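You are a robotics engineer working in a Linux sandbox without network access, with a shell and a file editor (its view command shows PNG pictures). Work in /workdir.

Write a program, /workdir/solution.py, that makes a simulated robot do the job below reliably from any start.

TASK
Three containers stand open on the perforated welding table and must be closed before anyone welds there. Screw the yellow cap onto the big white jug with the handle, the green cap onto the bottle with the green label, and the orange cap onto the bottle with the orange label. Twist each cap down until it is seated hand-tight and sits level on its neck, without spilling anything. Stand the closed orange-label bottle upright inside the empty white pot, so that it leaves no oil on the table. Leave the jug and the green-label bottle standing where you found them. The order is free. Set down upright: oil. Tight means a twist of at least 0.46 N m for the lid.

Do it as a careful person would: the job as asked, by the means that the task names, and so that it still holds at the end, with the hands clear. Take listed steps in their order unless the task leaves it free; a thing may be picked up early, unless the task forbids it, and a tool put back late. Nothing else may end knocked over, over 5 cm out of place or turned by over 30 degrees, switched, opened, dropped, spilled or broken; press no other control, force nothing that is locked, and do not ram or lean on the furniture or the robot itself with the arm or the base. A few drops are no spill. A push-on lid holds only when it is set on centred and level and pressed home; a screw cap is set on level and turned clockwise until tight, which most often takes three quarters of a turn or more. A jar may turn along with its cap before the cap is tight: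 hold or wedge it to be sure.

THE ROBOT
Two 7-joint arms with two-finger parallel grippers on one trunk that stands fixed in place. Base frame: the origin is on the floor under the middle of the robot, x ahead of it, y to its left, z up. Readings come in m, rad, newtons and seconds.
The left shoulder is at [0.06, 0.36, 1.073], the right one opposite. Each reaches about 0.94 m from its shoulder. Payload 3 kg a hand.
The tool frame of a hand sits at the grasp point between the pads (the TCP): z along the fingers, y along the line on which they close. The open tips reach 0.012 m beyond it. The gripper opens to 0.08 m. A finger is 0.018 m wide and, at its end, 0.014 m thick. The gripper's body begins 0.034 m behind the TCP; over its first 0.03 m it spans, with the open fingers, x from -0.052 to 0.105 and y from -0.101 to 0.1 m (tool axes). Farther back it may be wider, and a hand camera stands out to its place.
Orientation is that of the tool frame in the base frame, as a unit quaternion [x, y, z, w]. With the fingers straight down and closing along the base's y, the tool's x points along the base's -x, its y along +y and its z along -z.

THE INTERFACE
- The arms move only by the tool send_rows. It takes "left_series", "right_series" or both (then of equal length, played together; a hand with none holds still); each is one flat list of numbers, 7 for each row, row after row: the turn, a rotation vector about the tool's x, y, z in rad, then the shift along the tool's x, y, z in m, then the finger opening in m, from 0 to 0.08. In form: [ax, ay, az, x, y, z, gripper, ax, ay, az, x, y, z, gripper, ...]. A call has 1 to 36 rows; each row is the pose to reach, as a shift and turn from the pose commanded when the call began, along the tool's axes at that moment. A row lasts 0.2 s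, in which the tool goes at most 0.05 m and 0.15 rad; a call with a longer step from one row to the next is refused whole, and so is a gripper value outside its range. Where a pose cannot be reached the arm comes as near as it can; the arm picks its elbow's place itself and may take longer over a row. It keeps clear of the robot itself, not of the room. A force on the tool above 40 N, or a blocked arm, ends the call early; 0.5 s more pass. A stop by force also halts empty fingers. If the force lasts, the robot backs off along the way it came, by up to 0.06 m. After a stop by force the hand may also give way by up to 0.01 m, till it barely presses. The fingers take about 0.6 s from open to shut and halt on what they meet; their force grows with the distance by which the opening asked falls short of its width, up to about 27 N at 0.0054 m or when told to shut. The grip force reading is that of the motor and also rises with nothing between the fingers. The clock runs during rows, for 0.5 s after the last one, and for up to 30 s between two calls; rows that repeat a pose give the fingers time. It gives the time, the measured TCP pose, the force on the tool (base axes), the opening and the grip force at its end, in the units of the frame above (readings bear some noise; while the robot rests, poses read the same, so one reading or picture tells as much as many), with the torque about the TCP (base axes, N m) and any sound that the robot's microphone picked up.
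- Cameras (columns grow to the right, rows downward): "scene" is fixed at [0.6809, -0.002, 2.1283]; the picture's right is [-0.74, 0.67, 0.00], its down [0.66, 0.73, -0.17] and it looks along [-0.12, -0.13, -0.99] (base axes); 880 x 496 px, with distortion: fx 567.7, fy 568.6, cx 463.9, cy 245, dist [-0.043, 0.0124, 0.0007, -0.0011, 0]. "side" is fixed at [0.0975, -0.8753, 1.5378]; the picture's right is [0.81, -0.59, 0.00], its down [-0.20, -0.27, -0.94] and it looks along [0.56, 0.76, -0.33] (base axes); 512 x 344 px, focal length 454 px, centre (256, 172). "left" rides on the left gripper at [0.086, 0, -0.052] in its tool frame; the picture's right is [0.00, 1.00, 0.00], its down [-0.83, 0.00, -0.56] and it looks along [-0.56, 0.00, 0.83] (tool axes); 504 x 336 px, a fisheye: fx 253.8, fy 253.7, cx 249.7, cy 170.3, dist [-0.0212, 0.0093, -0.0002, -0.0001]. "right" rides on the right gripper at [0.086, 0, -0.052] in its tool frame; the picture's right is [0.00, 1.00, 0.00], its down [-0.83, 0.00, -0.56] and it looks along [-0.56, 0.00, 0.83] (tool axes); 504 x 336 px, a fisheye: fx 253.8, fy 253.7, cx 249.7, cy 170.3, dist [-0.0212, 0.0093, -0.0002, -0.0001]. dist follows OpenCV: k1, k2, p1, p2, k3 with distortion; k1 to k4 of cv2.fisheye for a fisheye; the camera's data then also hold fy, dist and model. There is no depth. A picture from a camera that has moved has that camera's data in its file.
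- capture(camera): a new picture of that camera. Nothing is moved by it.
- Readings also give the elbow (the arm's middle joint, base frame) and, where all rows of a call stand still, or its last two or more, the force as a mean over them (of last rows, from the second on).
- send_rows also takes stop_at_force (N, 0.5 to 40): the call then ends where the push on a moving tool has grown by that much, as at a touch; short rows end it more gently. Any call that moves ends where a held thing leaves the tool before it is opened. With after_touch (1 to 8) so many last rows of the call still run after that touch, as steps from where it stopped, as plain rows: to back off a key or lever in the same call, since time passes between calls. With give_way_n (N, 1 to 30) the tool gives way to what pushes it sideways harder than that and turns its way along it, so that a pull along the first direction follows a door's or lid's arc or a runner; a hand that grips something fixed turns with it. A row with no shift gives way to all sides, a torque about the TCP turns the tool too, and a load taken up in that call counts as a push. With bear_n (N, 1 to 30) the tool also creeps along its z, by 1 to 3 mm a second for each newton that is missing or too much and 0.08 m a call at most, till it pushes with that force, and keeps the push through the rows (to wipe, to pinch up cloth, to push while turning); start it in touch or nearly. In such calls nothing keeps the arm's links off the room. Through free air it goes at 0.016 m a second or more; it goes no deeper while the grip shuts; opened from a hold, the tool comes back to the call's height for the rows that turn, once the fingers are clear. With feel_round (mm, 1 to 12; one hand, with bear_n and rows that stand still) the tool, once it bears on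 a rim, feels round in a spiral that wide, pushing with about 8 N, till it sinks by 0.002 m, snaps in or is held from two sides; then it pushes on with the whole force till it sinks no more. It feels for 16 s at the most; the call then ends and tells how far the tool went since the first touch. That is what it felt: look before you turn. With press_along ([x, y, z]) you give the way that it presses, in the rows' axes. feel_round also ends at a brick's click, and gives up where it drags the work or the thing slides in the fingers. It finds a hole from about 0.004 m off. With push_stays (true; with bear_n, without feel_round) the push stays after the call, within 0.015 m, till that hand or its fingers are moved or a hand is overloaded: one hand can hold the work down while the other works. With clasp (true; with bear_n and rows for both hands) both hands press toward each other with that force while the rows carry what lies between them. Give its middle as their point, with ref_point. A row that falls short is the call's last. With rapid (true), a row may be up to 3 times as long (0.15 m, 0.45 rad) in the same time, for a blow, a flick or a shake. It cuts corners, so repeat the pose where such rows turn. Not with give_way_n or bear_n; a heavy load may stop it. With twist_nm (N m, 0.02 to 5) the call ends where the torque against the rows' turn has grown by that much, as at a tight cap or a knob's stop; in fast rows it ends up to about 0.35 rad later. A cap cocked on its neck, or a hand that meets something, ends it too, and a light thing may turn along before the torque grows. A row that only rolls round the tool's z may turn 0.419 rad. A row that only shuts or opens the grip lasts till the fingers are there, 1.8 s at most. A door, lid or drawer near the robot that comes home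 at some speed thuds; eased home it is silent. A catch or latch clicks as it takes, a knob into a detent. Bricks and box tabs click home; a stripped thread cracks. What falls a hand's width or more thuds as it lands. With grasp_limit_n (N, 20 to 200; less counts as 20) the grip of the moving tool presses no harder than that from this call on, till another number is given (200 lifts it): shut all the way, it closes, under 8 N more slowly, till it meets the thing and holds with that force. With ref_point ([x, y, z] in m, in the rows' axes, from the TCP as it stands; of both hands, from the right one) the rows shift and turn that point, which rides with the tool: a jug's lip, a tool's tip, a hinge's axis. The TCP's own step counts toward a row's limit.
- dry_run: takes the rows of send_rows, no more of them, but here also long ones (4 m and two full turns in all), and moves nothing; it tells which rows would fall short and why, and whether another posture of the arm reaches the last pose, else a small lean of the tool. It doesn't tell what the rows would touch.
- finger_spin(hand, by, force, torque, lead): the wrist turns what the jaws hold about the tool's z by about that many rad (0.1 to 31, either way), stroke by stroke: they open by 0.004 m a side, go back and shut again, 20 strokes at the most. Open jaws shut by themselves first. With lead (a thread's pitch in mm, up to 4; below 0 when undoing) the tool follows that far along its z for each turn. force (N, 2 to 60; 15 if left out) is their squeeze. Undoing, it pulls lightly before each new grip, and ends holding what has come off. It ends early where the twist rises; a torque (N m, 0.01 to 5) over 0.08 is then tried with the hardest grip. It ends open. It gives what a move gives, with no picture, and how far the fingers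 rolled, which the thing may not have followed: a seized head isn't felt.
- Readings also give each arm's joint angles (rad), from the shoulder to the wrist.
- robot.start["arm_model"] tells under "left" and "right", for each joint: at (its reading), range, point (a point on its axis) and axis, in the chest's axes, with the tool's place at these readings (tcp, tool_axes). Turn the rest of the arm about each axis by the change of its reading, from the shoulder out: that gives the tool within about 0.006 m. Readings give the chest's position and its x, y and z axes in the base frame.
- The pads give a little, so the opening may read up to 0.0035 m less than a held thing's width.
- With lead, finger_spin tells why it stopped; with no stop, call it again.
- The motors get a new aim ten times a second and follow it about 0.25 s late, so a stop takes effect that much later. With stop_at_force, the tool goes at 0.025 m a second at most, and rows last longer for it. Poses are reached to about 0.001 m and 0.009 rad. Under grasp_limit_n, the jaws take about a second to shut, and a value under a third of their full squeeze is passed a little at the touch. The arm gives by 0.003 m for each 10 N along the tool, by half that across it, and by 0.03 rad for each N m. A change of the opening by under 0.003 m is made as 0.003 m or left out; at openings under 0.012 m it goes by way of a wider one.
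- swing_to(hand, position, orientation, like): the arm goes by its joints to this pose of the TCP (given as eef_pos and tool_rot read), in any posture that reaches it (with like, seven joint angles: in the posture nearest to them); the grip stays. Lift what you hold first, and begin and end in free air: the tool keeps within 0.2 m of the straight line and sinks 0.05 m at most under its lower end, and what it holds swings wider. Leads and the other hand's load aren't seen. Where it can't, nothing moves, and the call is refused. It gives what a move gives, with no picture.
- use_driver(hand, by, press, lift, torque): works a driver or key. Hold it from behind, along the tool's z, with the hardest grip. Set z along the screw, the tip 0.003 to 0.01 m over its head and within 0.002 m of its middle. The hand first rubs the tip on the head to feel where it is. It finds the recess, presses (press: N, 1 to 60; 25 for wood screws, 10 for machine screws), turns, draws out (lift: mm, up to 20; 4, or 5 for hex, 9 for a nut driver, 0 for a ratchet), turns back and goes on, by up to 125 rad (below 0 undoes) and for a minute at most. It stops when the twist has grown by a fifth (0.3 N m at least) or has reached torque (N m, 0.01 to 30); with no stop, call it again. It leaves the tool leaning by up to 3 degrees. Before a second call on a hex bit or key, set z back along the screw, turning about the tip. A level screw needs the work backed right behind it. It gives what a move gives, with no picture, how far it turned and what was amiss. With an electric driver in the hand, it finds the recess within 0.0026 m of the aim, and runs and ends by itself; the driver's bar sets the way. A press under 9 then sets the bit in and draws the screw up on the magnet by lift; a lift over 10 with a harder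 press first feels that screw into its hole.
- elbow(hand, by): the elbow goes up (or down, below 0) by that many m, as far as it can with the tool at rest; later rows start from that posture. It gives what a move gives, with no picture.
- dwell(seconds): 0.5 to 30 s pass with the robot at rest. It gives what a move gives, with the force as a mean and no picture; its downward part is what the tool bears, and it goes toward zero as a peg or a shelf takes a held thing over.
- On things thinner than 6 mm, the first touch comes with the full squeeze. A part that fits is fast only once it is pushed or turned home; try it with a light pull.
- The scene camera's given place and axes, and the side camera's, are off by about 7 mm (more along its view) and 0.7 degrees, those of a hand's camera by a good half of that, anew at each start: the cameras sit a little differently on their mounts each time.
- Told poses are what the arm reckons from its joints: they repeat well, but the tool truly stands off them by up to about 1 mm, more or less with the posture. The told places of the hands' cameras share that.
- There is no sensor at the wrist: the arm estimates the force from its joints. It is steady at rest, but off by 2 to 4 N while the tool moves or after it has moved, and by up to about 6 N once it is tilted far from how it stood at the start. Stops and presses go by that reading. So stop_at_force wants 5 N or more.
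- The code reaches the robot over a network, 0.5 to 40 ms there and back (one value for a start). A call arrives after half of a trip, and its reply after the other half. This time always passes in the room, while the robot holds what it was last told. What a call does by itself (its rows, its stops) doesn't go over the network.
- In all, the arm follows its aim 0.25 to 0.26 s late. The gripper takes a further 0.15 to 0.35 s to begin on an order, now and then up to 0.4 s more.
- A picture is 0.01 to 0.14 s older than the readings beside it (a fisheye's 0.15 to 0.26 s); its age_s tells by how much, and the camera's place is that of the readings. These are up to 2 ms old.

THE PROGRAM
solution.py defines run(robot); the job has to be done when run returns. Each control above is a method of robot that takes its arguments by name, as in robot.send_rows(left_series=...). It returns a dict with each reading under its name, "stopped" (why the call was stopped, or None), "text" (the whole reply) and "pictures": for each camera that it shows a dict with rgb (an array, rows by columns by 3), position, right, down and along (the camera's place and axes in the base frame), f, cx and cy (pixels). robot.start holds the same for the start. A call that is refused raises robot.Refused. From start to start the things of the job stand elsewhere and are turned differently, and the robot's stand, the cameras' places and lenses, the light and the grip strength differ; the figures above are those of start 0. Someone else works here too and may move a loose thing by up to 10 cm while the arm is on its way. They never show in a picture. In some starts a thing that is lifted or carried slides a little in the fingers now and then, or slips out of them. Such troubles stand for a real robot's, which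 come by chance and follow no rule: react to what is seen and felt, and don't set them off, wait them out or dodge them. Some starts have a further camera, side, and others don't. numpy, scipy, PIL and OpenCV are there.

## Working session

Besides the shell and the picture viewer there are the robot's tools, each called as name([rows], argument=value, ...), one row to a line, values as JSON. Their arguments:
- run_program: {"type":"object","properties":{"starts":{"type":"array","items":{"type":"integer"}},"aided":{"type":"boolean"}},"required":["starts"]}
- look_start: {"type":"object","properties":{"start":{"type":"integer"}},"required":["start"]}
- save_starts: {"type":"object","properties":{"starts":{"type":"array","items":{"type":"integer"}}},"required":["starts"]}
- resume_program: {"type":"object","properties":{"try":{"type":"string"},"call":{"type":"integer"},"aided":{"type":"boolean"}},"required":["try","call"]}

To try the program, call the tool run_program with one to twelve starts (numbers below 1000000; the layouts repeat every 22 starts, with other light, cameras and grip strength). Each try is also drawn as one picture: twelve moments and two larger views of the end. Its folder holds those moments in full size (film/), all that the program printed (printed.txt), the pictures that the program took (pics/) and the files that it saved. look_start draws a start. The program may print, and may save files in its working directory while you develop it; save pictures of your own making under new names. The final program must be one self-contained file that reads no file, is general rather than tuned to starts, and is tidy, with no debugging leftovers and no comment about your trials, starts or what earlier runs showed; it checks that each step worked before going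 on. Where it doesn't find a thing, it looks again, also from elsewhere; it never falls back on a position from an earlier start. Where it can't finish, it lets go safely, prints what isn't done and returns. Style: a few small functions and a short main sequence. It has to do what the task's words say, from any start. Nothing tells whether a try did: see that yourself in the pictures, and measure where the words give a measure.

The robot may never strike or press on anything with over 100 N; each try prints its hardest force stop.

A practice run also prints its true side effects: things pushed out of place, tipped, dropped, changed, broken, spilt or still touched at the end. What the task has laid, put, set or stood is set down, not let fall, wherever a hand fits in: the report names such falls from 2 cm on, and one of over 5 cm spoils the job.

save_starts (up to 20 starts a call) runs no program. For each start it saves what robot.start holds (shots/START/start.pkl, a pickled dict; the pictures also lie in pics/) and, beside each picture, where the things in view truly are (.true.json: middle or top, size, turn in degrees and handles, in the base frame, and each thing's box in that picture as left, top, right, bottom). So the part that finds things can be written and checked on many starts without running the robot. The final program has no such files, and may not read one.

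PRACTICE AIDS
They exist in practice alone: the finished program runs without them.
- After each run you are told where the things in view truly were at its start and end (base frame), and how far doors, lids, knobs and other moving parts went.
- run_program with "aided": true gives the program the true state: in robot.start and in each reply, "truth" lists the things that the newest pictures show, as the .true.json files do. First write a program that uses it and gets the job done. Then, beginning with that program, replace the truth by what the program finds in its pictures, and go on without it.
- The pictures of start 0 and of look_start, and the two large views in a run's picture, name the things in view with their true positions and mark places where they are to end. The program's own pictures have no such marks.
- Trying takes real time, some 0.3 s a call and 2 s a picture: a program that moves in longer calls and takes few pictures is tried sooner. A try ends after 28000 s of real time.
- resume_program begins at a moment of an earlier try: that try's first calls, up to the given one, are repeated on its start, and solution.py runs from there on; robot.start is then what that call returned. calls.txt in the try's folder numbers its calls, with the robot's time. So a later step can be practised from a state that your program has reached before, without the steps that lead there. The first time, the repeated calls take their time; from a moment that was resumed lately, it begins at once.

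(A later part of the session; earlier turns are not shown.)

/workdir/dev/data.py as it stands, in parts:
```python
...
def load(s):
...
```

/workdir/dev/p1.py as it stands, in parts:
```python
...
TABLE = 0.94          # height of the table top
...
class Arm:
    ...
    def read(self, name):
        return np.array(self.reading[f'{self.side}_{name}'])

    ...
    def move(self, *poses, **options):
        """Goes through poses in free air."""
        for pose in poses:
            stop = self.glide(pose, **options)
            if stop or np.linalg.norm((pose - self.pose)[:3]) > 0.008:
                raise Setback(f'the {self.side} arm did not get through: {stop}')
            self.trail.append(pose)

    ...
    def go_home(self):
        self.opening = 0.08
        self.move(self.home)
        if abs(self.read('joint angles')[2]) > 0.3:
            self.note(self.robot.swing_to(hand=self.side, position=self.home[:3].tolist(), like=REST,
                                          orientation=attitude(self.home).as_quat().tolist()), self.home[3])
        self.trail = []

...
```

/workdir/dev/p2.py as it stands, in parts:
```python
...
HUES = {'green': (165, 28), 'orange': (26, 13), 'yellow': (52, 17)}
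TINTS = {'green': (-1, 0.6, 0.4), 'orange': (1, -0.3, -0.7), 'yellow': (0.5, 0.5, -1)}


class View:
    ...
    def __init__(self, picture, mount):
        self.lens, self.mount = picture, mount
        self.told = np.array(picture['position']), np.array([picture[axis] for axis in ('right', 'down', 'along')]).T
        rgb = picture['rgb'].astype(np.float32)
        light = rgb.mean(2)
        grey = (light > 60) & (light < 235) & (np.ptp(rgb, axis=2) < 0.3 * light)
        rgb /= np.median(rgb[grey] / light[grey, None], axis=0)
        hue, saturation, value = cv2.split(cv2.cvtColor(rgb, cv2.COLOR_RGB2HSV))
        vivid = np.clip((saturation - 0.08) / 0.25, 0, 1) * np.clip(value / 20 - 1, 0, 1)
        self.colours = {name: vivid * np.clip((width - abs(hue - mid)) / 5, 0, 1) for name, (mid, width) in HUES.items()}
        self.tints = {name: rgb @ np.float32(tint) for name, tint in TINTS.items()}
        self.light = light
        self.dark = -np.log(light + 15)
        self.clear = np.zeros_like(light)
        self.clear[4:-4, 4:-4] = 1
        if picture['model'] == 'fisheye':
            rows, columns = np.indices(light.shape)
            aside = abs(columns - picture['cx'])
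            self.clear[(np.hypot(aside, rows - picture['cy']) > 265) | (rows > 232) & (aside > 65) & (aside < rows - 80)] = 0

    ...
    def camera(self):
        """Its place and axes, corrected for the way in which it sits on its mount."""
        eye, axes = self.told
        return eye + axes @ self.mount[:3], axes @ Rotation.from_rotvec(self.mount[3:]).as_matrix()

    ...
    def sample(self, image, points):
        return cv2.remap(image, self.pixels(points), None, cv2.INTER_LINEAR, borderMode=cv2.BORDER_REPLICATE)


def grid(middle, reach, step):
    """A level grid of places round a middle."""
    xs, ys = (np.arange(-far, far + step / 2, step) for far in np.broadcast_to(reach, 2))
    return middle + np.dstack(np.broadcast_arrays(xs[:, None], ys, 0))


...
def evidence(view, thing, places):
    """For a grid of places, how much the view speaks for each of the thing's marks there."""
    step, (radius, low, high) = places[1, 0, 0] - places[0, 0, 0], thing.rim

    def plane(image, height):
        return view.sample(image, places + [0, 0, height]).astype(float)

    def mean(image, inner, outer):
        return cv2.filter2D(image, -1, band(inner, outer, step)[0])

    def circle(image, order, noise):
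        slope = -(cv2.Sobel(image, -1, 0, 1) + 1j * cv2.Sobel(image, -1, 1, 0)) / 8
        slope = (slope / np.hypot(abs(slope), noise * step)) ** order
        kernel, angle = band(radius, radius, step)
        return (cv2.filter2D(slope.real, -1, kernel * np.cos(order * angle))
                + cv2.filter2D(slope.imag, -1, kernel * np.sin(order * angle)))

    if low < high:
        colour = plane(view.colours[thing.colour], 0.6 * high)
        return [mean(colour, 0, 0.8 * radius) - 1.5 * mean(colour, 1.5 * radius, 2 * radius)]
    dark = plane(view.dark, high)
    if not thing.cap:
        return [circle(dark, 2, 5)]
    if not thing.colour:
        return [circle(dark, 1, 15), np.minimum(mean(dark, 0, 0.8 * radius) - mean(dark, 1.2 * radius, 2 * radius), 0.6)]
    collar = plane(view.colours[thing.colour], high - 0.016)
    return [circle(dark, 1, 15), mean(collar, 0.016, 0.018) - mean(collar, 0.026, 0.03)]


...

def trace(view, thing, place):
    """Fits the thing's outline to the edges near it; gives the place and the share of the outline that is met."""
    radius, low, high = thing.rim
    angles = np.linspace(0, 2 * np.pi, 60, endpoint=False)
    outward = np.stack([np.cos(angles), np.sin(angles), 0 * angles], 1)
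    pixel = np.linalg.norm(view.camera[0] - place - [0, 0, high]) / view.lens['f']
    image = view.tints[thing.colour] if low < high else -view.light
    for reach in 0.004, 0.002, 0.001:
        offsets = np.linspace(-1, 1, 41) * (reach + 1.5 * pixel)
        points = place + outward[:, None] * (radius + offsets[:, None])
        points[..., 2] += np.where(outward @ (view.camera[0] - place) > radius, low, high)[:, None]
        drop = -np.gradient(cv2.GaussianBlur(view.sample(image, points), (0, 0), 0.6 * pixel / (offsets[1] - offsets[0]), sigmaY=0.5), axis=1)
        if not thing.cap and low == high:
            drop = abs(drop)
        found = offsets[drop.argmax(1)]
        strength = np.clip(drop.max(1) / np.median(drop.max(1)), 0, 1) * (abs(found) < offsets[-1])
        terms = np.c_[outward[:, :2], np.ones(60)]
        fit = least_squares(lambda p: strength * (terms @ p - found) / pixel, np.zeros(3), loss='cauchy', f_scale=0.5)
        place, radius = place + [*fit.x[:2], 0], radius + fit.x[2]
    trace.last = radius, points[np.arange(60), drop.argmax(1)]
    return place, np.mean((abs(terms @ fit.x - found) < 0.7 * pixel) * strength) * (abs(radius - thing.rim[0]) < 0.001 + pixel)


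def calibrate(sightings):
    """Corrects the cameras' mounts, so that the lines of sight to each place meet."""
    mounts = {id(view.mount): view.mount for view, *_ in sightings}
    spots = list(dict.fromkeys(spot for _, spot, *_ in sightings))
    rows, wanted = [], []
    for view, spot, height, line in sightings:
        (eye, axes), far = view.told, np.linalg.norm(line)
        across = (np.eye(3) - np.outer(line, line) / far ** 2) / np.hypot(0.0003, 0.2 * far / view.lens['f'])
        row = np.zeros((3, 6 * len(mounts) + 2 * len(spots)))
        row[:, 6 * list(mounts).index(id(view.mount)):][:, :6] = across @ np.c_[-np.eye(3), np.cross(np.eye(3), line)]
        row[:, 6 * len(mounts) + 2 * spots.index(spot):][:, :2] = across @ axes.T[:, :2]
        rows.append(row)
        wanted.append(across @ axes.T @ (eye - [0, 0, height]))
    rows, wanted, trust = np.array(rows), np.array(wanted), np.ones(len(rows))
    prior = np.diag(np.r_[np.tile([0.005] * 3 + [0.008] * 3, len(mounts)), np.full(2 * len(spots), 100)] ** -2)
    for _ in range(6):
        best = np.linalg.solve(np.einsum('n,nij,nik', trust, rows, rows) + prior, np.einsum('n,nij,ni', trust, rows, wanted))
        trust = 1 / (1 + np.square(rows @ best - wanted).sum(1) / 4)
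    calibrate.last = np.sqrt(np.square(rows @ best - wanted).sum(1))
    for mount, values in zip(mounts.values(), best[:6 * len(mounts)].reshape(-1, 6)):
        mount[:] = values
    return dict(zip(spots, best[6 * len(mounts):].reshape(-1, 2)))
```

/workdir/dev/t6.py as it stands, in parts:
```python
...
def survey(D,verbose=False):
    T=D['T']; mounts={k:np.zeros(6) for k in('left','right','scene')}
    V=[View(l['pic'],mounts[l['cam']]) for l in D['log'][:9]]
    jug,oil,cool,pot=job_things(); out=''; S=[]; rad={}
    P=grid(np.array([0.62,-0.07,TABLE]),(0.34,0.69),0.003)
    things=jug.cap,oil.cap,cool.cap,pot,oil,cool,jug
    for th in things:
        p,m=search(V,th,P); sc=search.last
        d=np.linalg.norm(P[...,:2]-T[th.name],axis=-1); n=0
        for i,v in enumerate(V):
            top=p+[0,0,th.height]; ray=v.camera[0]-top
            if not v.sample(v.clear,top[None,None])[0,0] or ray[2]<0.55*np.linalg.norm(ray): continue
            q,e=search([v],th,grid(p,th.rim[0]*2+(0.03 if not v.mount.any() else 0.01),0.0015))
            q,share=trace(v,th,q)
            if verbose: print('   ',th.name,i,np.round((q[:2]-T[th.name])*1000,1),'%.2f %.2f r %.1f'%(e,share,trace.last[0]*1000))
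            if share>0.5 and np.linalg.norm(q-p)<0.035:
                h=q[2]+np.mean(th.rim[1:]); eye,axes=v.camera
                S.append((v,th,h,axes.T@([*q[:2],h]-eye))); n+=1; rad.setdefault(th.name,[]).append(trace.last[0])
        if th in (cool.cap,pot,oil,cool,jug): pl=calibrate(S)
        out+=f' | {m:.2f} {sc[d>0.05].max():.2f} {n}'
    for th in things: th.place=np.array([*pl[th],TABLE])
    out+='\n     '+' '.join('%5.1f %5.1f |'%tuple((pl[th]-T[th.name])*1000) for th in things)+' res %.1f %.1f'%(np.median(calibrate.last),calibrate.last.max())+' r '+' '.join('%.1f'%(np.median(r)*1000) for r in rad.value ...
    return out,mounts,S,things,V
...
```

View /workdir/dev/m1.png

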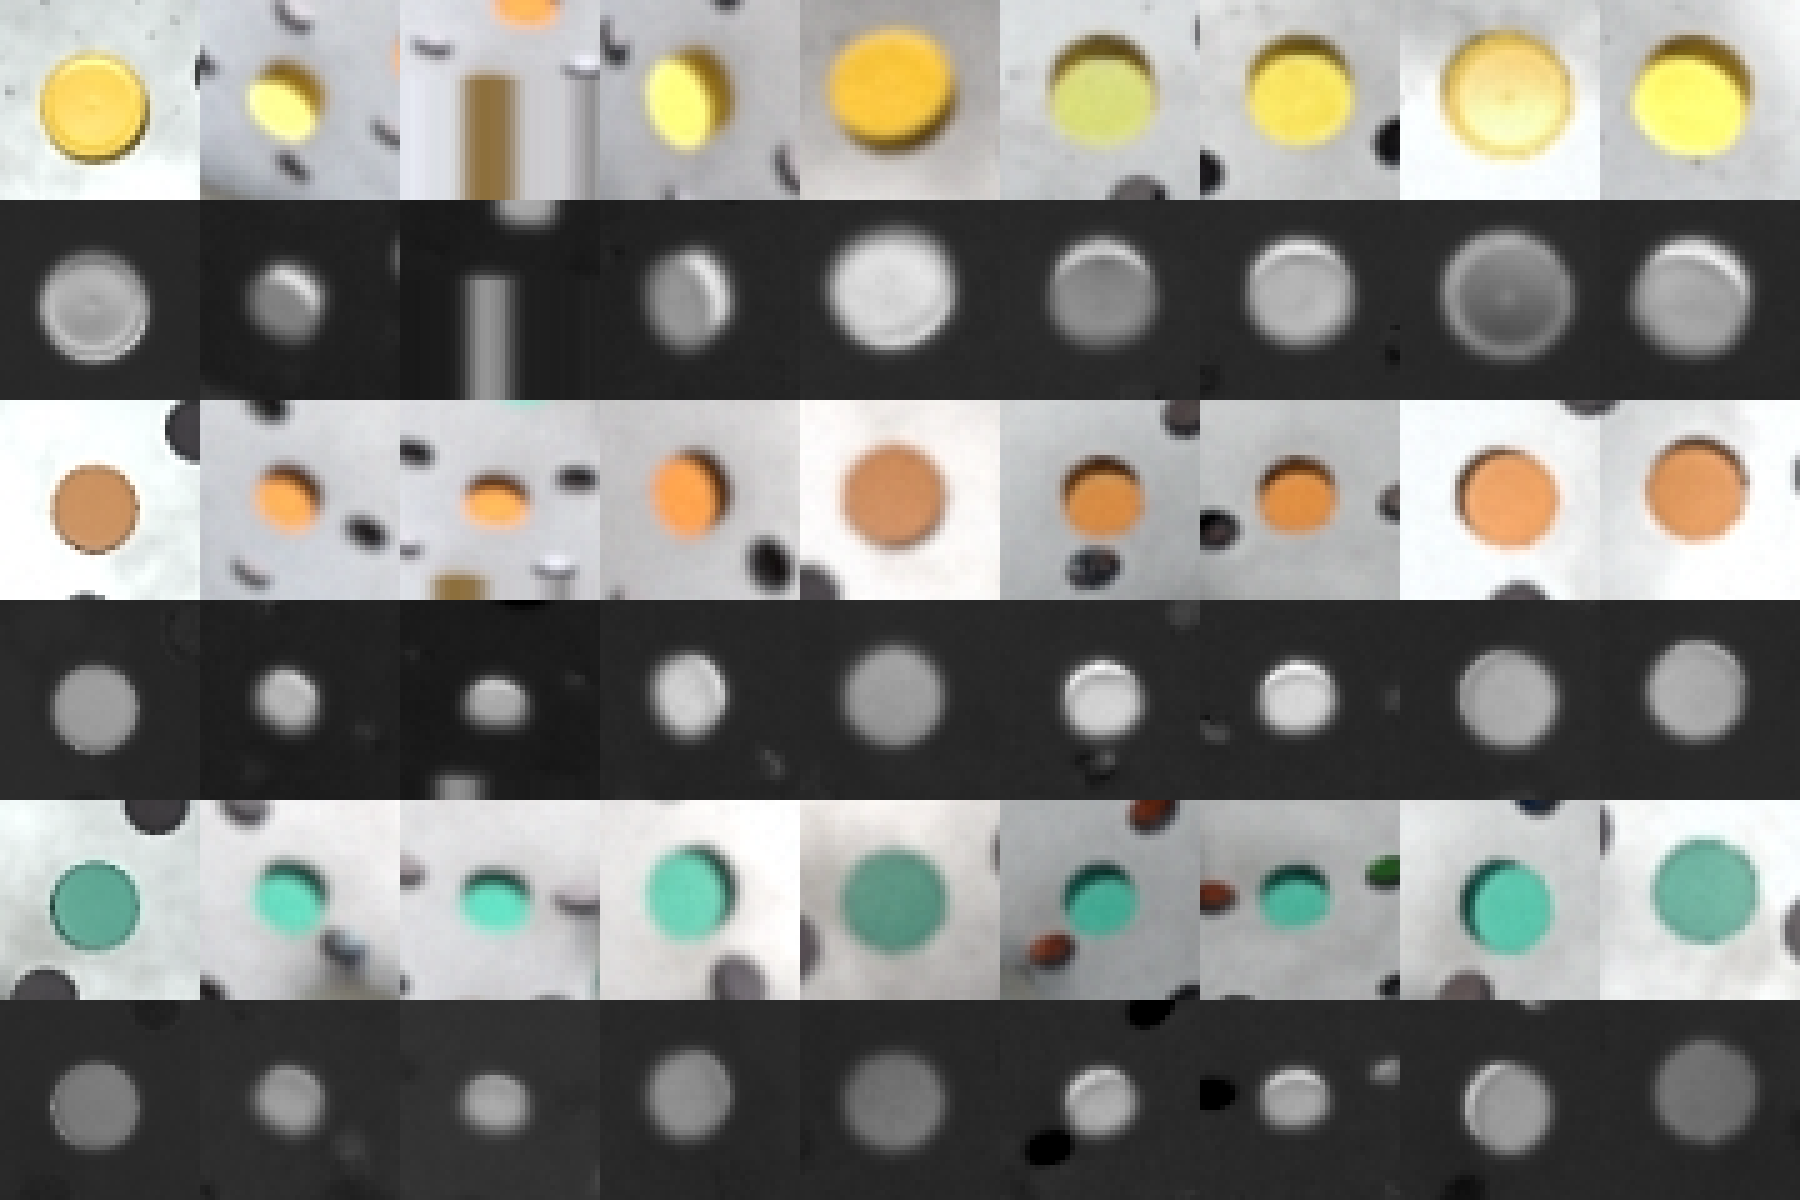

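```bash
cd /workdir/dev; python3 - <<'E'
s=open('p2.py').read()
a=s.index('def trace('); b=s.index('def calibrate(')
s=s[:a]+'''def trace(view, thing, place):
    """Fits the thing's outline to the edges near it; gives the place and the share of the outline that is met."""
    radius, low, high = thing.rim
    angles = np.linspace(0, 2 * np.pi, 60, endpoint=False)
    outward = np.stack([np.cos(angles), np.sin(angles), 0 * angles], 1)
    terms = np.c_[outward[:, :2], np.ones(60)]
    pixel = np.linalg.norm(view.camera[0] - place - [0, 0, high]) / view.lens['f']
    for reach in 0.004, 0.002, 0.001:
        offsets = np.arange(-reach - 1.5 * pixel, reach + 1.5 * pixel, pixel / 8)
        points = place + outward[:, None] * (radius + offsets[:, None])
        points[..., 2] += np.where(outward @ (view.camera[0] - place) > radius, low, high)[:, None]
        rise = np.gradient(cv2.GaussianBlur(view.sample(view.rgb, points), (0, 0), 4, sigmaY=0.5), axis=1)
        edge = np.linalg.norm(rise, axis=2)
        if low < high:
            inside, outside = (view.sample(view.colours[thing.colour], points + side * 2 * pixel * outward[:, None]) for side in (-1, 1))
            edge *= np.clip(2 * (inside - outside), 0, 1)
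        elif thing.cap:
            edge *= rise.sum(2) > 0
        found = offsets[edge.argmax(1)]
        strength = np.clip(edge.max(1) / (np.median(edge.max(1)) + 0.1), 0, 1) * (abs(found) < offsets[-2])
        fit = least_squares(lambda p: strength * (terms @ p - found) / pixel, np.zeros(3), loss='cauchy', f_scale=0.5)
        place, radius = place + [*fit.x[:2], 0], radius + fit.x[2]
    trace.last = radius, points[np.arange(60), edge.argmax(1)]
    return place, np.mean((abs(terms @ fit.x - found) < 0.7 * pixel) * strength) * (abs(radius - thing.rim[0]) < 0.001 + pixel)


'''+s[b:]
s=s.replace("""        self.tints = {name: rgb @ np.float32(tint) for name, tint in TINTS.items()}
        self.light = light
        self.dark = -np.log(light + 15)
""","""        self.rgb, self.dark = rgb, -np.log(light + 15)
""").replace("TINTS = {'green': (-1, 0.6, 0.4), 'orange': (1, -0.3, -0.7), 'yellow': (0.5, 0.5, -1)}\n","")
s=s.replace("""        return [circle(dark, 1, 15), np.minimum(mean(dark, 0, 0.8 * radius) - mean(dark, 1.2 * radius, 2 * radius), 0.6)]
""","""        body = np.clip(plane(view.dark, 0.2) - np.median(view.dark), -0.3, 0.3)
        return [circle(dark, 1, 15), np.minimum(mean(dark, 0, 0.8 * radius) - mean(dark, 1.2 * radius, 2 * radius), 0.6), 0.2 - mean(body, 0.03, 0.055)]
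""")
open('p2.py','w').write(s)
s=open('t6.py').read()
s=s.replace("th.place=np.array([*pl[th],TABLE])","th.place=np.array([*pl.setdefault(th,np.zeros(2)),TABLE])").replace("grid(np.array([0.62,-0.07,TABLE]),(0.34,0.69),0.003)","grid(np.array([0.62,-0.07,TABLE]),(0.33,0.66),0.003)")
open('t6.py','w').write(s)
E
export OMP_NUM_THREADS=1; (python3 t6.py q $(seq 22 32) > o1.txt &  python3 t6.py q $(seq 33 43) > o2.txt; wait); cat o1.txt o2.txt
```

```text
22  | 0.94 0.17 8 | 0.91 0.54 9 | 0.91 0.14 9 | 0.64 0.21 6 | 0.44 0.27 2 | 0.34 0.11 5 | 0.45 0.35 3
      -0.5  -1.5 |  -0.2  -0.0 |  -0.1   0.9 |   0.1   2.8 |   1.9   1.1 |   0.2   1.0 |  -0.2  -2.9 | res 1.2 6.6 r 22.8 18.3 18.2 56.8 13.8 14.0 20.5 2.5
23  | 0.79 0.16 8 | 0.79 0.30 9 | 0.77 0.11 9 | 0.57 0.22 4 | 0.49 0.23 5 | 0.33 0.12 6 | 0.51 0.38 2
       0.2   0.0 |   0.9  -0.0 |   1.6  -0.1 |   1.1  -0.1 |  -0.3  -0.7 |   1.6   0.4 |  -2.5   0.8 | res 1.0 19.1 r 22.7 18.1 18.0 57.9 14.0 14.2 21.0 2.6
24  | 0.91 0.30 8 | 0.86 0.53 9 | 0.85 0.12 9 | 0.60 0.23 8 | 0.54 0.21 5 | 0.37 0.10 5 | 0.50 0.29 3
       3.8  -1.0 |   3.4  -0.9 |   2.7  -0.4 |   1.7   0.7 |   3.7  -0.1 |   2.1   0.5 |   2.6   0.0 | res 1.0 29.4 r 22.5 18.0 18.5 57.7 13.9 14.2 20.3 2.4
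25  | 0.87 0.14 7 | 0.78 0.51 9 | 0.79 0.18 9 | 0.62 0.22 3 | 0.42 0.21 7 | 0.24 0.13 4 | 0.50 0.33 4
       1.5  -4.0 |  -0.1  -2.4 |  -0.2  -1.4 |  -0.4  -0.8 |   1.6  -3.0 |   3.5   0.5 |   6.3   1.2 | res 4.3 23.9 r 22.8 18.3 18.4 56.9 14.1 14.1 21.1 2.5
26  | 0.91 0.16 8 | 0.82 0.50 9 | 0.80 0.18 9 | 0.60 0.20 7 | 0.53 0.23 7 | 0.34 0.13 5 | 0.51 0.36 4
      -0.1  -2.6 |  -0.6  -2.1 |  -0.9  -1.8 |  -1.7  -0.8 |  -0.2  -1.9 |   0.3  -1.4 |   1.7  -1.3 | res 1.4 34.3 r 22.8 18.3 18.1 57.7 13.7 13.8 19.8 2.5
27  | 0.94 0.16 7 | 0.93 0.54 9 | 0.92 0.14 9 | 0.60 0.22 6 | 0.41 0.21 5 | 0.38 0.19 5 | 0.47 0.36 4
       1.9  -1.8 |   1.4  -1.6 |   1.0  -1.5 |  -0.5  -0.3 |   1.3  -1.2 |   0.9  -1.6 |   0.5   0.6 | res 0.8 30.6 r 22.6 17.9 18.2 57.3 13.7 14.0 20.3 2.4
28  | 0.77 0.09 8 | 0.76 0.48 9 | 0.77 0.20 9 | 0.61 0.26 8 | 0.49 0.25 5 | 0.34 0.10 2 | 0.50 0.35 3
       1.5   0.3 |   2.4  -0.2 |   3.1  -0.4 |   3.7  -0.6 |   3.3  -0.7 |   5.5  -2.9 |  -0.5   4.0 | res 2.2 20.4 r 23.0 18.4 18.6 57.2 13.7 13.9 20.6 2.3
29  | 0.91 0.15 7 | 0.86 0.55 9 | 0.60 0.11 6 | 0.52 0.32 5 | 0.46 0.19 7 | 0.30 0.16 6 | 0.48 0.31 3
       3.1  -2.6 |   1.9  -1.3 |   1.5  -0.7 |  -0.5   1.7 |   3.1  -1.0 |  -0.0  -0.0 |   5.3  -4.0 | res 2.0 14.3 r 22.9 18.1 18.4 58.3 13.9 13.9 20.5 2.4
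30  | 0.69 0.12 9 | 0.70 0.42 9 | 0.69 0.15 9 | 0.61 0.20 4 | 0.47 0.21 6 | 0.38 0.17 3 | 0.47 0.35 3
       0.0   0.1 |   0.2   0.3 |   0.2   0.4 |   0.4   1.6 |  -0.1  -0.8 |   1.4  -0.9 |  -2.1   1.4 | res 1.1 7.3 r 22.8 18.3 18.2 57.2 13.9 14.1 20.4 2.3
31  | 0.76 0.12 8 | 0.82 0.50 9 | 0.85 0.20 9 | 0.59 0.27 5 | 0.55 0.24 3 | 0.38 0.14 2 | 0.46 0.45 2
       2.5  -3.4 |   1.6  -2.9 |   1.2  -2.4 |   1.5   0.4 |   3.0  -0.9 |   2.6  -0.8 |  -6.0  -0.4 | res 1.0 19.6 r 22.7 18.3 18.5 57.8 13.9 14.1 20.6 2.3
32  | 0.94 0.14 8 | 0.90 0.37 9 | 0.90 0.10 9 | 0.61 0.19 3 | 0.38 0.23 3 | 0.31 0.14 5 | 0.46 0.36 2
       1.9  -2.2 |   1.5  -1.9 |   1.4  -1.9 |   1.1  -1.9 |   1.7  -0.8 |   1.3  -1.1 |  -0.9  -0.1 | res 0.8 13.5 r 22.9 18.2 18.1 57.4 13.7 13.8 20.6 2.4
33  | 0.87 0.07 9 | 0.84 0.51 9 | 0.85 0.10 9 | 0.59 0.23 6 | 0.39 0.21 5 | 0.26 0.10 4 | 0.47 0.37 4
       1.5   1.3 |   2.4   0.5 |   3.3   0.2 |   3.9  -0.2 |   2.2  -0.7 |   4.2   0.2 |  -1.7   3.3 | res 0.9 10.7 r 22.9 18.3 18.4 56.9 13.7 13.5 20.3 2.6
34  | 0.40 0.21 7 | 0.78 0.41 9 | 0.77 0.16 9 | 0.64 0.21 6 | 0.49 0.24 5 | 0.31 0.17 3 | 0.47 0.39 3
       1.9  -1.3 |   1.5  -1.5 |   1.3  -1.5 |   0.2   0.7 |   1.1  -2.5 |   2.1  -2.0 |   0.7   3.4 | res 1.4 25.5 r 22.9 18.1 18.5 58.2 13.7 13.8 20.2 2.6
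35  | 0.89 0.05 9 | 0.90 0.55 9 | 0.89 0.10 9 | 0.61 0.20 4 | 0.48 0.21 7 | 0.34 0.14 4 | 0.45 0.38 3
       0.2  -3.5 |   0.5  -3.3 |   0.9  -2.8 |  -0.9  -1.8 |   0.9  -2.4 |   1.4  -0.5 |   1.0  -1.9 | res 1.6 11.5 r 23.0 18.5 18.3 57.3 13.5 13.7 20.3 2.5
36  | 0.92 0.15 7 | 0.87 0.53 9 | 0.87 0.12 9 | 0.61 0.33 4 | 0.47 0.19 7 | 0.32 0.15 7 | 0.53 0.36 4
       2.5  -2.0 |   1.7  -2.0 |   1.3  -2.1 |  -0.4  -1.1 |   1.0  -1.5 |   1.0  -0.8 |   1.4   2.7 | res 1.2 28.5 r 22.7 18.0 17.9 57.4 13.5 13.5 20.7 2.5
37  | 0.89 0.28 8 | 0.86 0.51 9 | 0.86 0.12 9 | 0.62 0.23 9 | 0.45 0.22 3 | 0.38 0.10 5 | 0.46 0.37 2
       2.0  -0.2 |   2.3   0.4 |   2.1   0.7 |   0.6   1.0 |   2.5   1.8 |   1.4   1.1 |   1.6  -1.8 | res 1.2 8.1 r 22.8 18.3 18.5 57.3 14.1 14.2 20.9 2.5
38  | 0.81 0.22 7 | 0.81 0.43 9 | 0.80 0.12 9 | 0.60 0.31 8 | 0.50 0.21 7 | 0.24 0.12 2 | 0.49 0.36 4
       2.2  -1.6 |   1.5  -1.1 |   1.3  -0.9 |   0.3  -0.2 |   1.2  -0.8 |  -0.6  -0.5 |   0.6  -1.3 | res 1.6 50.4 r 22.8 18.4 18.4 57.5 14.0 13.5 20.4 2.5
39  | 0.93 0.16 9 | 0.91 0.58 9 | 0.90 0.14 9 | 0.66 0.20 4 | 0.50 0.23 7 | 0.29 0.16 6 | 0.51 0.35 3
       0.2  -1.5 |  -0.8  -0.5 |  -1.3  -0.2 |  -1.7   0.6 |   0.6  -1.1 |  -0.4   0.3 |   2.2   0.5 | res 1.4 10.7 r 22.8 18.0 17.9 57.2 13.7 13.7 20.4 2.5
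40  | 0.91 0.05 9 | 0.87 0.52 9 | 0.88 0.18 9 | 0.61 0.20 5 | 0.45 0.21 7 | 0.31 0.11 5 | 0.47 0.37 2
      -0.8  -0.6 |  -1.0  -0.6 |  -1.1  -0.9 |  -2.1  -1.3 |  -0.7  -0.6 |  -0.6  -1.1 |  -2.1   0.1 | res 1.3 12.8 r 22.5 17.9 18.3 56.9 13.8 13.5 20.5 2.4
41  | 0.71 0.22 7 | 0.84 0.48 9 | 0.83 0.12 9 | 0.68 0.26 4 | 0.48 0.23 7 | 0.30 0.17 5 | 0.49 0.33 4
       2.3  -0.2 |   2.3  -0.2 |   2.1  -0.6 |   0.5  -2.0 |   1.1  -0.2 |   1.0  -0.4 |  -0.8   1.2 | res 1.1 27.7 r 22.6 18.2 18.1 56.8 13.5 13.8 20.2 2.5
42  | 0.89 0.17 9 | 0.88 0.52 9 | 0.77 0.11 8 | 0.61 0.30 4 | 0.46 0.18 5 | 0.26 0.14 2 | 0.47 0.42 3
       0.1  -2.9 |   0.3  -1.8 |   0.4  -0.9 |   1.9   1.9 |   2.5  -2.5 |   0.4  -0.2 |   0.9  -2.6 | res 1.0 11.0 r 23.0 18.4 18.5 57.1 14.4 13.8 21.0 2.4
43  | 0.88 0.11 9 | 0.86 0.47 9 | 0.85 0.15 9 | 0.64 0.20 3 | 0.50 0.21 5 | 0.34 0.15 5 | 0.48 0.36 4
      -0.5  -0.6 |  -0.5   0.1 |  -0.7   0.6 |   0.1   2.8 |   1.1  -0.3 |   0.7   0.9 |   0.6  -1.2 | res 1.2 35.2 r 22.7 17.9 18.1 58.0 13.3 13.7 20.0 2.6
```

```bash
cd /workdir/dev; cat e7.py | head -50; cat > t7.py <<'E'
import data,sys
from t6 import *
for s in map(int,sys.argv[1:]):
    D=data.load(s); T=D['T']; out,mounts,S,things,V=survey(D)
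    print(s,{k:np.round(m*1000,1).tolist() for k,m in mounts.items()})
    for name,m in mounts.items():
        mine=[x for x in S if x[0].mount is m]
        def res(p):
            r=[]
            for v,th,h,line in mine:
                eye,axes=v.told; e=eye+axes@p[:3]; A=axes@Rotation.from_rotvec(p[3:]).as_matrix(); d=A@line
                r.append((e+d*(h-e[2])/d[2])[:2]-T[th.name])
            return np.array(r)*1000
        f=least_squares(lambda p:np.r_[res(p).ravel(),p/0.02],np.zeros(6),loss='cauchy',f_scale=1,x_scale=0.001)
        print(' ',name,np.round(f.x*1000,1)); r=res(f.x)
        for i,v in enumerate(V):
            if v.mount is m: print('    ',i,'%.2f'%v.lens['age_s'],' '.join('%s(%4.1f %4.1f)'%(th.name[:3]+th.name[-1],*q) for (w,th,_,_),q in zip(mine,r) if w is v))
E
python3 t7.py 24 25
```

```text
def show(A,tag,names=('lid','coolant concentrate bottle'),cam='left'):
    r=A.robot.capture(camera=cam)
    L=[t for t in r.get('truth',[]) if t['name'] in names and t.get('centre',[0,0,0])[2]>1.0]
    print('   ',tag,[(t['name'][:4],t.get('centre'),t['yaw'],t.get('tilt')) for t in L], 'rel',(L[-1]['yaw']-L[0]['yaw'])%360 if len(L)==2 else None)
    return r
def run(robot):
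    A=Arms(robot)
    h='left'; B=np.array([0.584,0.218,0.94])
    A.go(h,[0.55,0.1,1.25],down(0)); r=robot.capture(camera=h)
    lids=sorted([t['centre'] for t in r['truth'] if t['name']=='lid'],key=lambda c:-c[1]); print(lids)
    c=np.array(lids[0])
    A.go(h,[c[0],c[1],1.25],down(-1.57+0.2),grip=0.055)
    A.go(h,[c[0],c[1],0.98],stop_at_force=8)
    A.go(h,[c[0],c[1],0.955],v=0.01,stop_at_force=8)
    A.go(h,grip=0)
    A.go(h,[c[0],c[1],1.25]); A.go(h,[0.45,0.4,1.35],down(0))
    R=down(np.radians(90),np.radians(80)); back=np.array([0,-0.006,0])
    A.swing('right',B+back+[0,0,0.36],R,like=[0.68,0.51,0.02,1.64,1.83,0.89,-2.19])
    A.go('right',B+back+[0,0,0.2],R)
    for z in (0.16,0.15,0.145,0.14,0.135,0.13,0.125,0.14):
        A.go('right',B+back+[0,0,z],R,grip=0.08,v=0.01,stop_at_force=8)
        r=A.go('right',grip=0,hold=3); print('TEST width',z,r['right_gripper_width'],r['right_contact_force'],r['right_eef_pos'],r['right_joint angles']); 
        if z in (0.15,0.13): show(A,'TEST',cam='right')
        if z==0.14 and A.__dict__.get('seen'): break
        if z==0.14: A.seen=True
        A.go('right',grip=0.08)
    show(A,'TEST held',cam='right')
    A.go(h,B+[0,0,0.26],down(0.5)); show(A,'TEST above')
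    A.go(h,B+[0,0,0.22],down(0.5))
    A.go(h,B+[0,0,0.2015],v=0.003); show(A,'TEST on'); robot.capture(camera='right'); robot.capture(camera='side')
    p,R=A.cmd[h]
    r=A.go(h,p-[0,0,0.002],R@Rot.from_rotvec([0,0,2.0]).as_matrix(),w=0.2,twist_nm=0.25);show(A,'TEST')
    A.go(h,grip=0.05); A.go(h,p,R,w=0.4); A.go(h,grip=0)
    r=A.go(h,p-[0,0,0.002],R@Rot.from_rotvec([0,0,2.6]).as_matrix(),w=0.1,twist_nm=0.25);show(A,'TEST')
    for tw in (0.3,0.4,0.5,0.6,0.7,0.8,0.9,1.0,1.2,1.5):
        A.go(h,grip=0.05); A.go(h,B+[0,0,0.2015],R,w=0.4); A.go(h,grip=0)
        p,R=A.cmd[h]
        r=A.go(h,p,R@Rot.from_rotvec([0,0,0.6]).as_matrix(),w=0.02,twist_nm=tw)
        print('TEST',tw,'turned',round(Rot.from_matrix(R.T@A.pose(h)[1]).as_rotvec()[2],3),(r['stopped'] or '')[:50],r['left_contact_force'],r['left_wrist_torque'],r['right_wrist_torque'],r['right_contact_force'], r['text'].split('chest axes')[1][170:])
        show(A,'TEST')
    robot.capture(camera='right')
24 {'left': [3.2, 2.4, -11.3, 1.1, -9.6, -4.1], 'right': [1.7, -2.1, -5.2, -7.0, 3.7, -12.8], 'scene': [0.3, -8.3, -7.9, -2.6, 0.4, 0.9]}
  left [  6.8   2.5 -11.1   1.8 -15.2   1.7]
     1 0.23 yelp(-0.5 -2.5) orap( 0.3 -0.4) grep(-0.0  1.2) pott( 1.3  4.4)
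     2 0.22 orap(-0.5 -0.6) grep(-0.3  0.8) pott( 1.3  0.1)
     3 0.24 yelp(-0.5  0.2) orap( 0.1  1.2) grep( 0.9  1.7) pott( 1.1  3.5) gree( 0.9  1.9)
     4 0.22 yelp( 2.1 -1.0) orap( 1.8 -0.8) grep( 1.4 -0.4) pott(-9.4 -9.7) orae( 1.7 -1.5) gree(-0.0  0.4)
  right [-1.  -2.7 -4.6 -2.9 10.4 -8.3]
     5 0.16 yelp( 0.1 -0.4) orap( 0.0 -0.3) grep( 0.4  0.2) pott(-1.7  0.0) orae( 0.0  0.2)
     6 0.17 yelp( 3.4 -5.4) orap( 2.3 -4.8) grep( 1.3 -5.4) jugg( 1.8 -1.9)
     7 0.16 yelp( 1.0 -0.3) orap( 1.1 -0.6) grep( 0.4  0.4) pott( 0.0  2.9) orae( 1.3 -0.6) gree( 0.5  0.4) jugg(-1.6  7.0)
     8 0.18 yelp( 2.5  3.8) orap( 2.5  2.4) grep( 2.1  2.1) pott(-0.4  1.5) orae( 0.6  0.4) gree( 0.4  0.2)
  scene [-1.9 -8.  -5.9  0.4  3.1  4.1]
     0 0.11 yelp(-0.0 -0.2) orap(-0.1 -0.2) grep( 0.0  0.1) pott(-0.0  0.2) orae( 0.2 -0.6) gree(-0.1  0.2) jugg( 0.0  0.6)
25 {'left': [3.4, -6.6, 5.5, -19.1, -3.9, 0.9], 'right': [-4.4, 7.4, -1.9, -0.3, -3.8, -21.1], 'scene': [1.9, -0.2, -9.3, -2.4, 1.7, -7.9]}
  left [  3.5 -10.5   9.9 -25.7  -4.5   3. ]
     1 0.23 yelp( 0.1  0.2) orap( 0.1  0.9) grep(-0.1  1.1) pott(-2.1  3.6)
     2 0.23 orap(-2.1 -2.0) grep(-0.5  0.4)
     3 0.24 yelp( 5.3 -0.4) orap( 4.3 -0.1) grep( 3.2 -0.5) pott( 0.9  0.5) orae( 0.5 -0.2) gree( 0.2 -0.4)
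     4 0.23 yelp( 0.2  0.3) orap(-0.1 -1.6) grep(-0.2 -2.1) orae(-1.9 -5.4)
  right [ -7.8   1.2   2.6 -10.3   6.1 -14.9]
     5 0.25 yelp( 3.4 -3.4) orap( 2.3 -3.0) grep( 0.1 -3.0) orae( 2.0  0.1) jugg( 0.5  0.1)
     6 0.25 yelp( 0.2 -4.8) orap(-3.3 -4.1) grep(-6.8 -3.2) orae(-4.0  0.0) jugg( 8.5 -2.1)
     7 0.26 yelp( 4.2 -0.2) orap( 4.3  0.1) grep( 4.6  0.9) orae( 3.7  0.0) gree( 6.0  1.9) jugg(-3.5 20.6)
     8 0.23 orap( 0.3  1.8) grep(-0.4  1.7) orae(-1.1  0.2) gree( 0.3  2.1)
  scene [10.4 -1.2  2.  -6.3 -2.5  1.7]
     0 0.02 yelp(-0.2 -0.0) orap(-0.2 -0.1) grep( 0.1  0.1) pott( 0.3  0.0) orae(-0.5 -0.6) gree( 0.2  0.4) jugg( 0.2  9.1)
```

```bash
cd /workdir/dev; cat e8.py; cat lib0.py | head -50; sed -n 1,30p ../runs/020_start24/calls.txt | cut -c1-200
```

```text
def run(robot):
    A=Arms(robot); log=[]
    T=truth(robot.start)
    HOME={'left':([0.36,0.33,1.40],down(-0.35,0.12)),'right':([0.36,-0.33,1.40],down(0.35,0.12))}
    def shot(h,tag):
        r=robot.capture(camera=h); A.note(r)
        log.append(dict(tag=tag,cam=h,pic=r['pictures'][h],truth=r.get('truth'),read={k:v for k,v in A.last.items() if k.startswith(h)}))
    for h in HOME: A.go(h,*HOME[h])
    for c in ('scene','left','right'): shot(c,'home')
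    for h,s in (('left',1),('right',-1)):
        c=np.array([0.52,0.10*s-0.04,1.31])
        for yaw,pitch,dz in ((-1.4,0.0,0),(-1.4,-0.45,0.0),(0,0.0,0),(0,-0.3,0.0),(1.4,0.0,0),(1.4,-0.45,0.0)):
            A.go(h,c+[0,0,dz],down(yaw-0.4*s,pitch)); shot(h,'calib')
        A.go(h,c,down(0))
        for n,top in (('grease remover jug',1.208),('coolant concentrate bottle',1.138),('gear oil bottle',1.118),('drip pot',1.12)):
            p=np.array(T[n].get('centre',T[n].get('top')))
            if (p[1]>-0.03)!=(s>0): continue
            d=p[:2]-[0.06,0.36*s]; hd=np.arctan2(d[1],d[0]); far=np.linalg.norm(d)>0.68-(0.05 if top>1.2 else 0)
            p[2]=max(top+0.055,1.19)
            A.go(h,np.r_[c[:2],1.31],down(hd,0.45*far))
            if top<1.2 and np.linalg.norm(p[:2]-T['grease remover jug']['centre'][:2])<0.25: p[2]=1.25
            A.go(h,p,down(hd,0.45*far),stop_at_force=None) if 0 else A.go(h,p,down(hd,0.45*far)); shot(h,n)
            A.go(h,np.r_[c[:2],1.31],down(hd,0.45*far))
        A.go(h,*HOME[h])
    pickle.dump(dict(log=log,start={k:v for k,v in robot.start.items() if k!='pictures'}),open('log.pkl','wb'))
import numpy as np, json, pickle
from scipy.spatial.transform import Rotation as Rot

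class Arms:
    def __init__(s, robot):
        s.robot=robot; s.last=dict(robot.start)
        if 'left_eef_pos' not in s.last: s.last.update(robot.dwell(seconds=0.5))
        s.cmd={}; s.grip={}
        for h in ('left','right'):
            s.cmd[h]=s.pose(h); s.grip[h]=min(0.08,max(0,s.last[h+'_gripper_width']))
    def pose(s,h):
        return np.array(s.last[h+'_eef_pos'],float), Rot.from_quat(s.last[h+'_tool_rot']).as_matrix()
    def note(s,r):
        s.last.update({k:v for k,v in r.items() if k!='pictures'}); return r
    def go(s,h,p=None,R=None,grip=None,v=0.04,w=0.13,hold=0,**kw):
        p0,R0=s.cmd[h]
        p=p0 if p is None else np.array(p,float); R=R0 if R is None else R
        if grip is not None: s.grip[h]=grip
        rv=Rot.from_matrix(R0.T@R).as_rotvec(); d=R0.T@(p-p0)
        n=max(1,int(np.ceil(max(np.linalg.norm(d)/v,np.linalg.norm(rv)/w))))
        if n+hold>36:
            s.go(h,(p0+p)/2,R0@Rot.from_rotvec(rv/2).as_matrix(),v=v,w=w,**kw)
            return s.go(h,p,R,v=v,w=w,hold=hold,**kw)
        rows=[]
        for i in range(1,n+1+hold):
            t=min(1,i/n); rows+=list(rv*t)+list(d*t)+[s.grip[h]]
        r=s.note(s.robot.send_rows(**{h+'_series':[float(x) for x in rows]},**kw))
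        pm,Rm=s.pose(h)
        err=np.linalg.norm(pm-p); er=Rot.from_matrix(R.T@Rm).magnitude()
        s.cmd[h]=(p,R) if (not r['stopped'] and err<0.004) else (pm,Rm)
        print(f'go {h} {np.round(p,4)} err {np.round((pm-p)*1000,1)} {er:.4f} stop={(r["stopped"] or "")[:70]} F={r[h+"_contact_force"]} T={r[h+"_wrist_torque"]} w={r[h+"_gripper_width"]}')
        return r
    def swing(s,h,p,R,like=None):
        kw={} if like is None else {'like':[float(x) for x in like]}
        r=s.note(s.robot.swing_to(hand=h,position=[float(x) for x in p],orientation=[float(x) for x in Rot.from_matrix(R).as_quat()],**kw))
        s.cmd[h]=(np.array(p,float),R)
        print('swing',h,np.round(p,3),r['stopped'],r[h+'_eef_pos'],r[h+'_joint angles'])
        return r
    def cap(s,c):
        r=s.robot.capture(camera=c); s.note(r); return r['pictures'][c]

def down(yaw=0.0,pitch=0.0):
    "fingers down; camera on the side facing -heading; pitch>0 tilts the fingers toward the heading"
    return Rot.from_euler('z',yaw).as_matrix()@Rot.from_euler('y',-pitch).as_matrix()@np.diag([-1.,1,-1])
def truth(r): return {t['name']:t for t in r.get('truth',[])}
1 2.2 s send_rows
2 3.3 s send_rows
3 3.3 s capture
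4 3.4 s capture
5 5.8 s send_rows
6 5.8 s capture
7 8.3 s send_rows
8 8.4 s capture
9 11.3 s send_rows
10 11.3 s capture
11 14.5 s send_rows
12 16.6 s swing_to
13 16.6 s capture
14 19.0 s send_rows
15 19.0 s capture
16 21.5 s send_rows
17 21.6 s capture
18 24.5 s send_rows
19 24.5 s capture
20 27.8 s send_rows
21 29.4 s swing_to
```

```bash
cd /workdir/dev; cat > e14.py <<'E'

def run(robot):
    import pickle
    arms=[Arm(robot,'left'),Arm(robot,'right')]; log=[]
    def snap(cam,tag,arm=None):
        r=robot.capture(camera=cam)
        log.append(dict(tag=tag,cam=cam,pic=r['pictures'][cam],truth=r.get('truth'),read={k:v for k,v in (arm.reading.items() if arm else []) if k.startswith(cam)}))
    for arm in arms: arm.go_home()
    snap('scene','home')
    for arm in arms[1:]:
        s=arm.sign
        for p in ([0.54,0.44*s,1.39,-1.4*s,-0.3],[0.58,0.26*s,1.36,-0.2*s,-0.1],[0.56,0.02*s,1.33,1.2*s,-0.45]):
            arm.move(np.array(p)); snap(arm.side,'survey',arm)
            for k in range(3): robot.dwell(seconds=0.5); snap(arm.side,'dwell',arm)
    pickle.dump(dict(log=log,start={k:v for k,v in robot.start.items() if k!='pictures'}),open('log.pkl','wb'))
E
cat p1.py e14.py > ../solution.py
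```

```text
(no output)
```

run_program(starts=[25], aided=true)

```text
start 25: the program ran to its end; ended at 21 s after 27 calls; force stops 0; side effects: none; picture: runs/022_start25/film.png
truly, at the start (base frame, m): grease remover jug middle [0.551, -0.526, 1.074], turned -159.0 degrees; coolant concentrate bottle middle [0.715, 0.039, 1.039], turned -14.0 degrees; gear oil bottle middle [0.608, -0.081, 1.029], turned -165.0 degrees; drip pot top [0.495, 0.138, 0.944], turned 138.0 degrees
truly, at the end (base frame, m): grease remover jug middle [0.551, -0.526, 1.074], turned -159.0 degrees; coolant concentrate bottle middle [0.715, 0.039, 1.039], turned -14.0 degrees; gear oil bottle middle [0.608, -0.081, 1.029], turned -165.0 degrees; drip pot top [0.495, 0.138, 0.944], turned 138.0 degrees; lid middle [0.5, 0.0, 0.948], turned -90.0 degrees; lid middle [0.5, -0.12, 0.948], turned -90.0 degrees; drip pot middle [0.495, 0.138, 0.975], turned 138.0 degrees; lid middle [0.49, -0.24, 0.951], turned -90.0 degrees
```

```bash
cd /workdir/dev; python3 - <<'E'
import pickle,cv2,numpy as np,glob
D=pickle.load(open(sorted(glob.glob('/workdir/runs/*_start25/log.pkl'))[-1],'rb'))
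L=D['log'][1:]
for k in range(0,12,4):
    ref=L[k+3]['pic']; g=lambda p:cv2.cvtColor(p['rgb'],cv2.COLOR_RGB2GRAY)
    pts=cv2.goodFeaturesToTrack(g(ref)[:220],60,0.05,10)
    for j in range(3):
        p=L[k+j]['pic']; q,st,_=cv2.calcOpticalFlowPyrLK(g(ref),g(p),pts,None)
        print(k,j,p['age_s'],'flow',np.round(np.median((q-pts)[:,0],0),2),'rms',np.round(np.sqrt(np.mean((q-pts)**2)),2),'told',np.round((np.array(p['position'])-ref['position'])*1000,2),np.round((np.array(p['right'])-ref['right'])*1000,1))
E
```

```text
0 0 0.231 flow [-1.72  0.31] rms 2.79 told [-0.4 -0.5  0.4] [-0.5 -3.4  1.5]
0 1 0.232 flow [ 0.02 -0.03] rms 0.1 told [0.  0.1 0. ] [ 0.  -0.1  0. ]
0 2 0.233 flow [-0.02 -0.02] rms 4.2 told [0. 0. 0.] [0. 0. 0.]
4 0 0.241 flow [0.25 1.93] rms 1.33 told [-0.1  0.1  0.5] [ 3.6  0.8 -1.2]
4 1 0.232 flow [-0.03 -0.04] rms 0.2 told [-0.1  0.   0. ] [0.1 0.  0.1]
4 2 0.233 flow [-0.06 -0.04] rms 0.59 told [0. 0. 0.] [0. 0. 0.]
8 0 0.244 flow [ 2.07 -0.28] rms 2.05 told [ 0.8  0.1 -0.1] [ 1.3 -3.3 -1.8]
8 1 0.235 flow [-0.07  0.04] rms 0.08 told [-0.1  0.   0. ] [0.  0.  0.1]
8 2 0.236 flow [ 0.01 -0.01] rms 0.05 told [0. 0. 0.] [0. 0. 0.]
```

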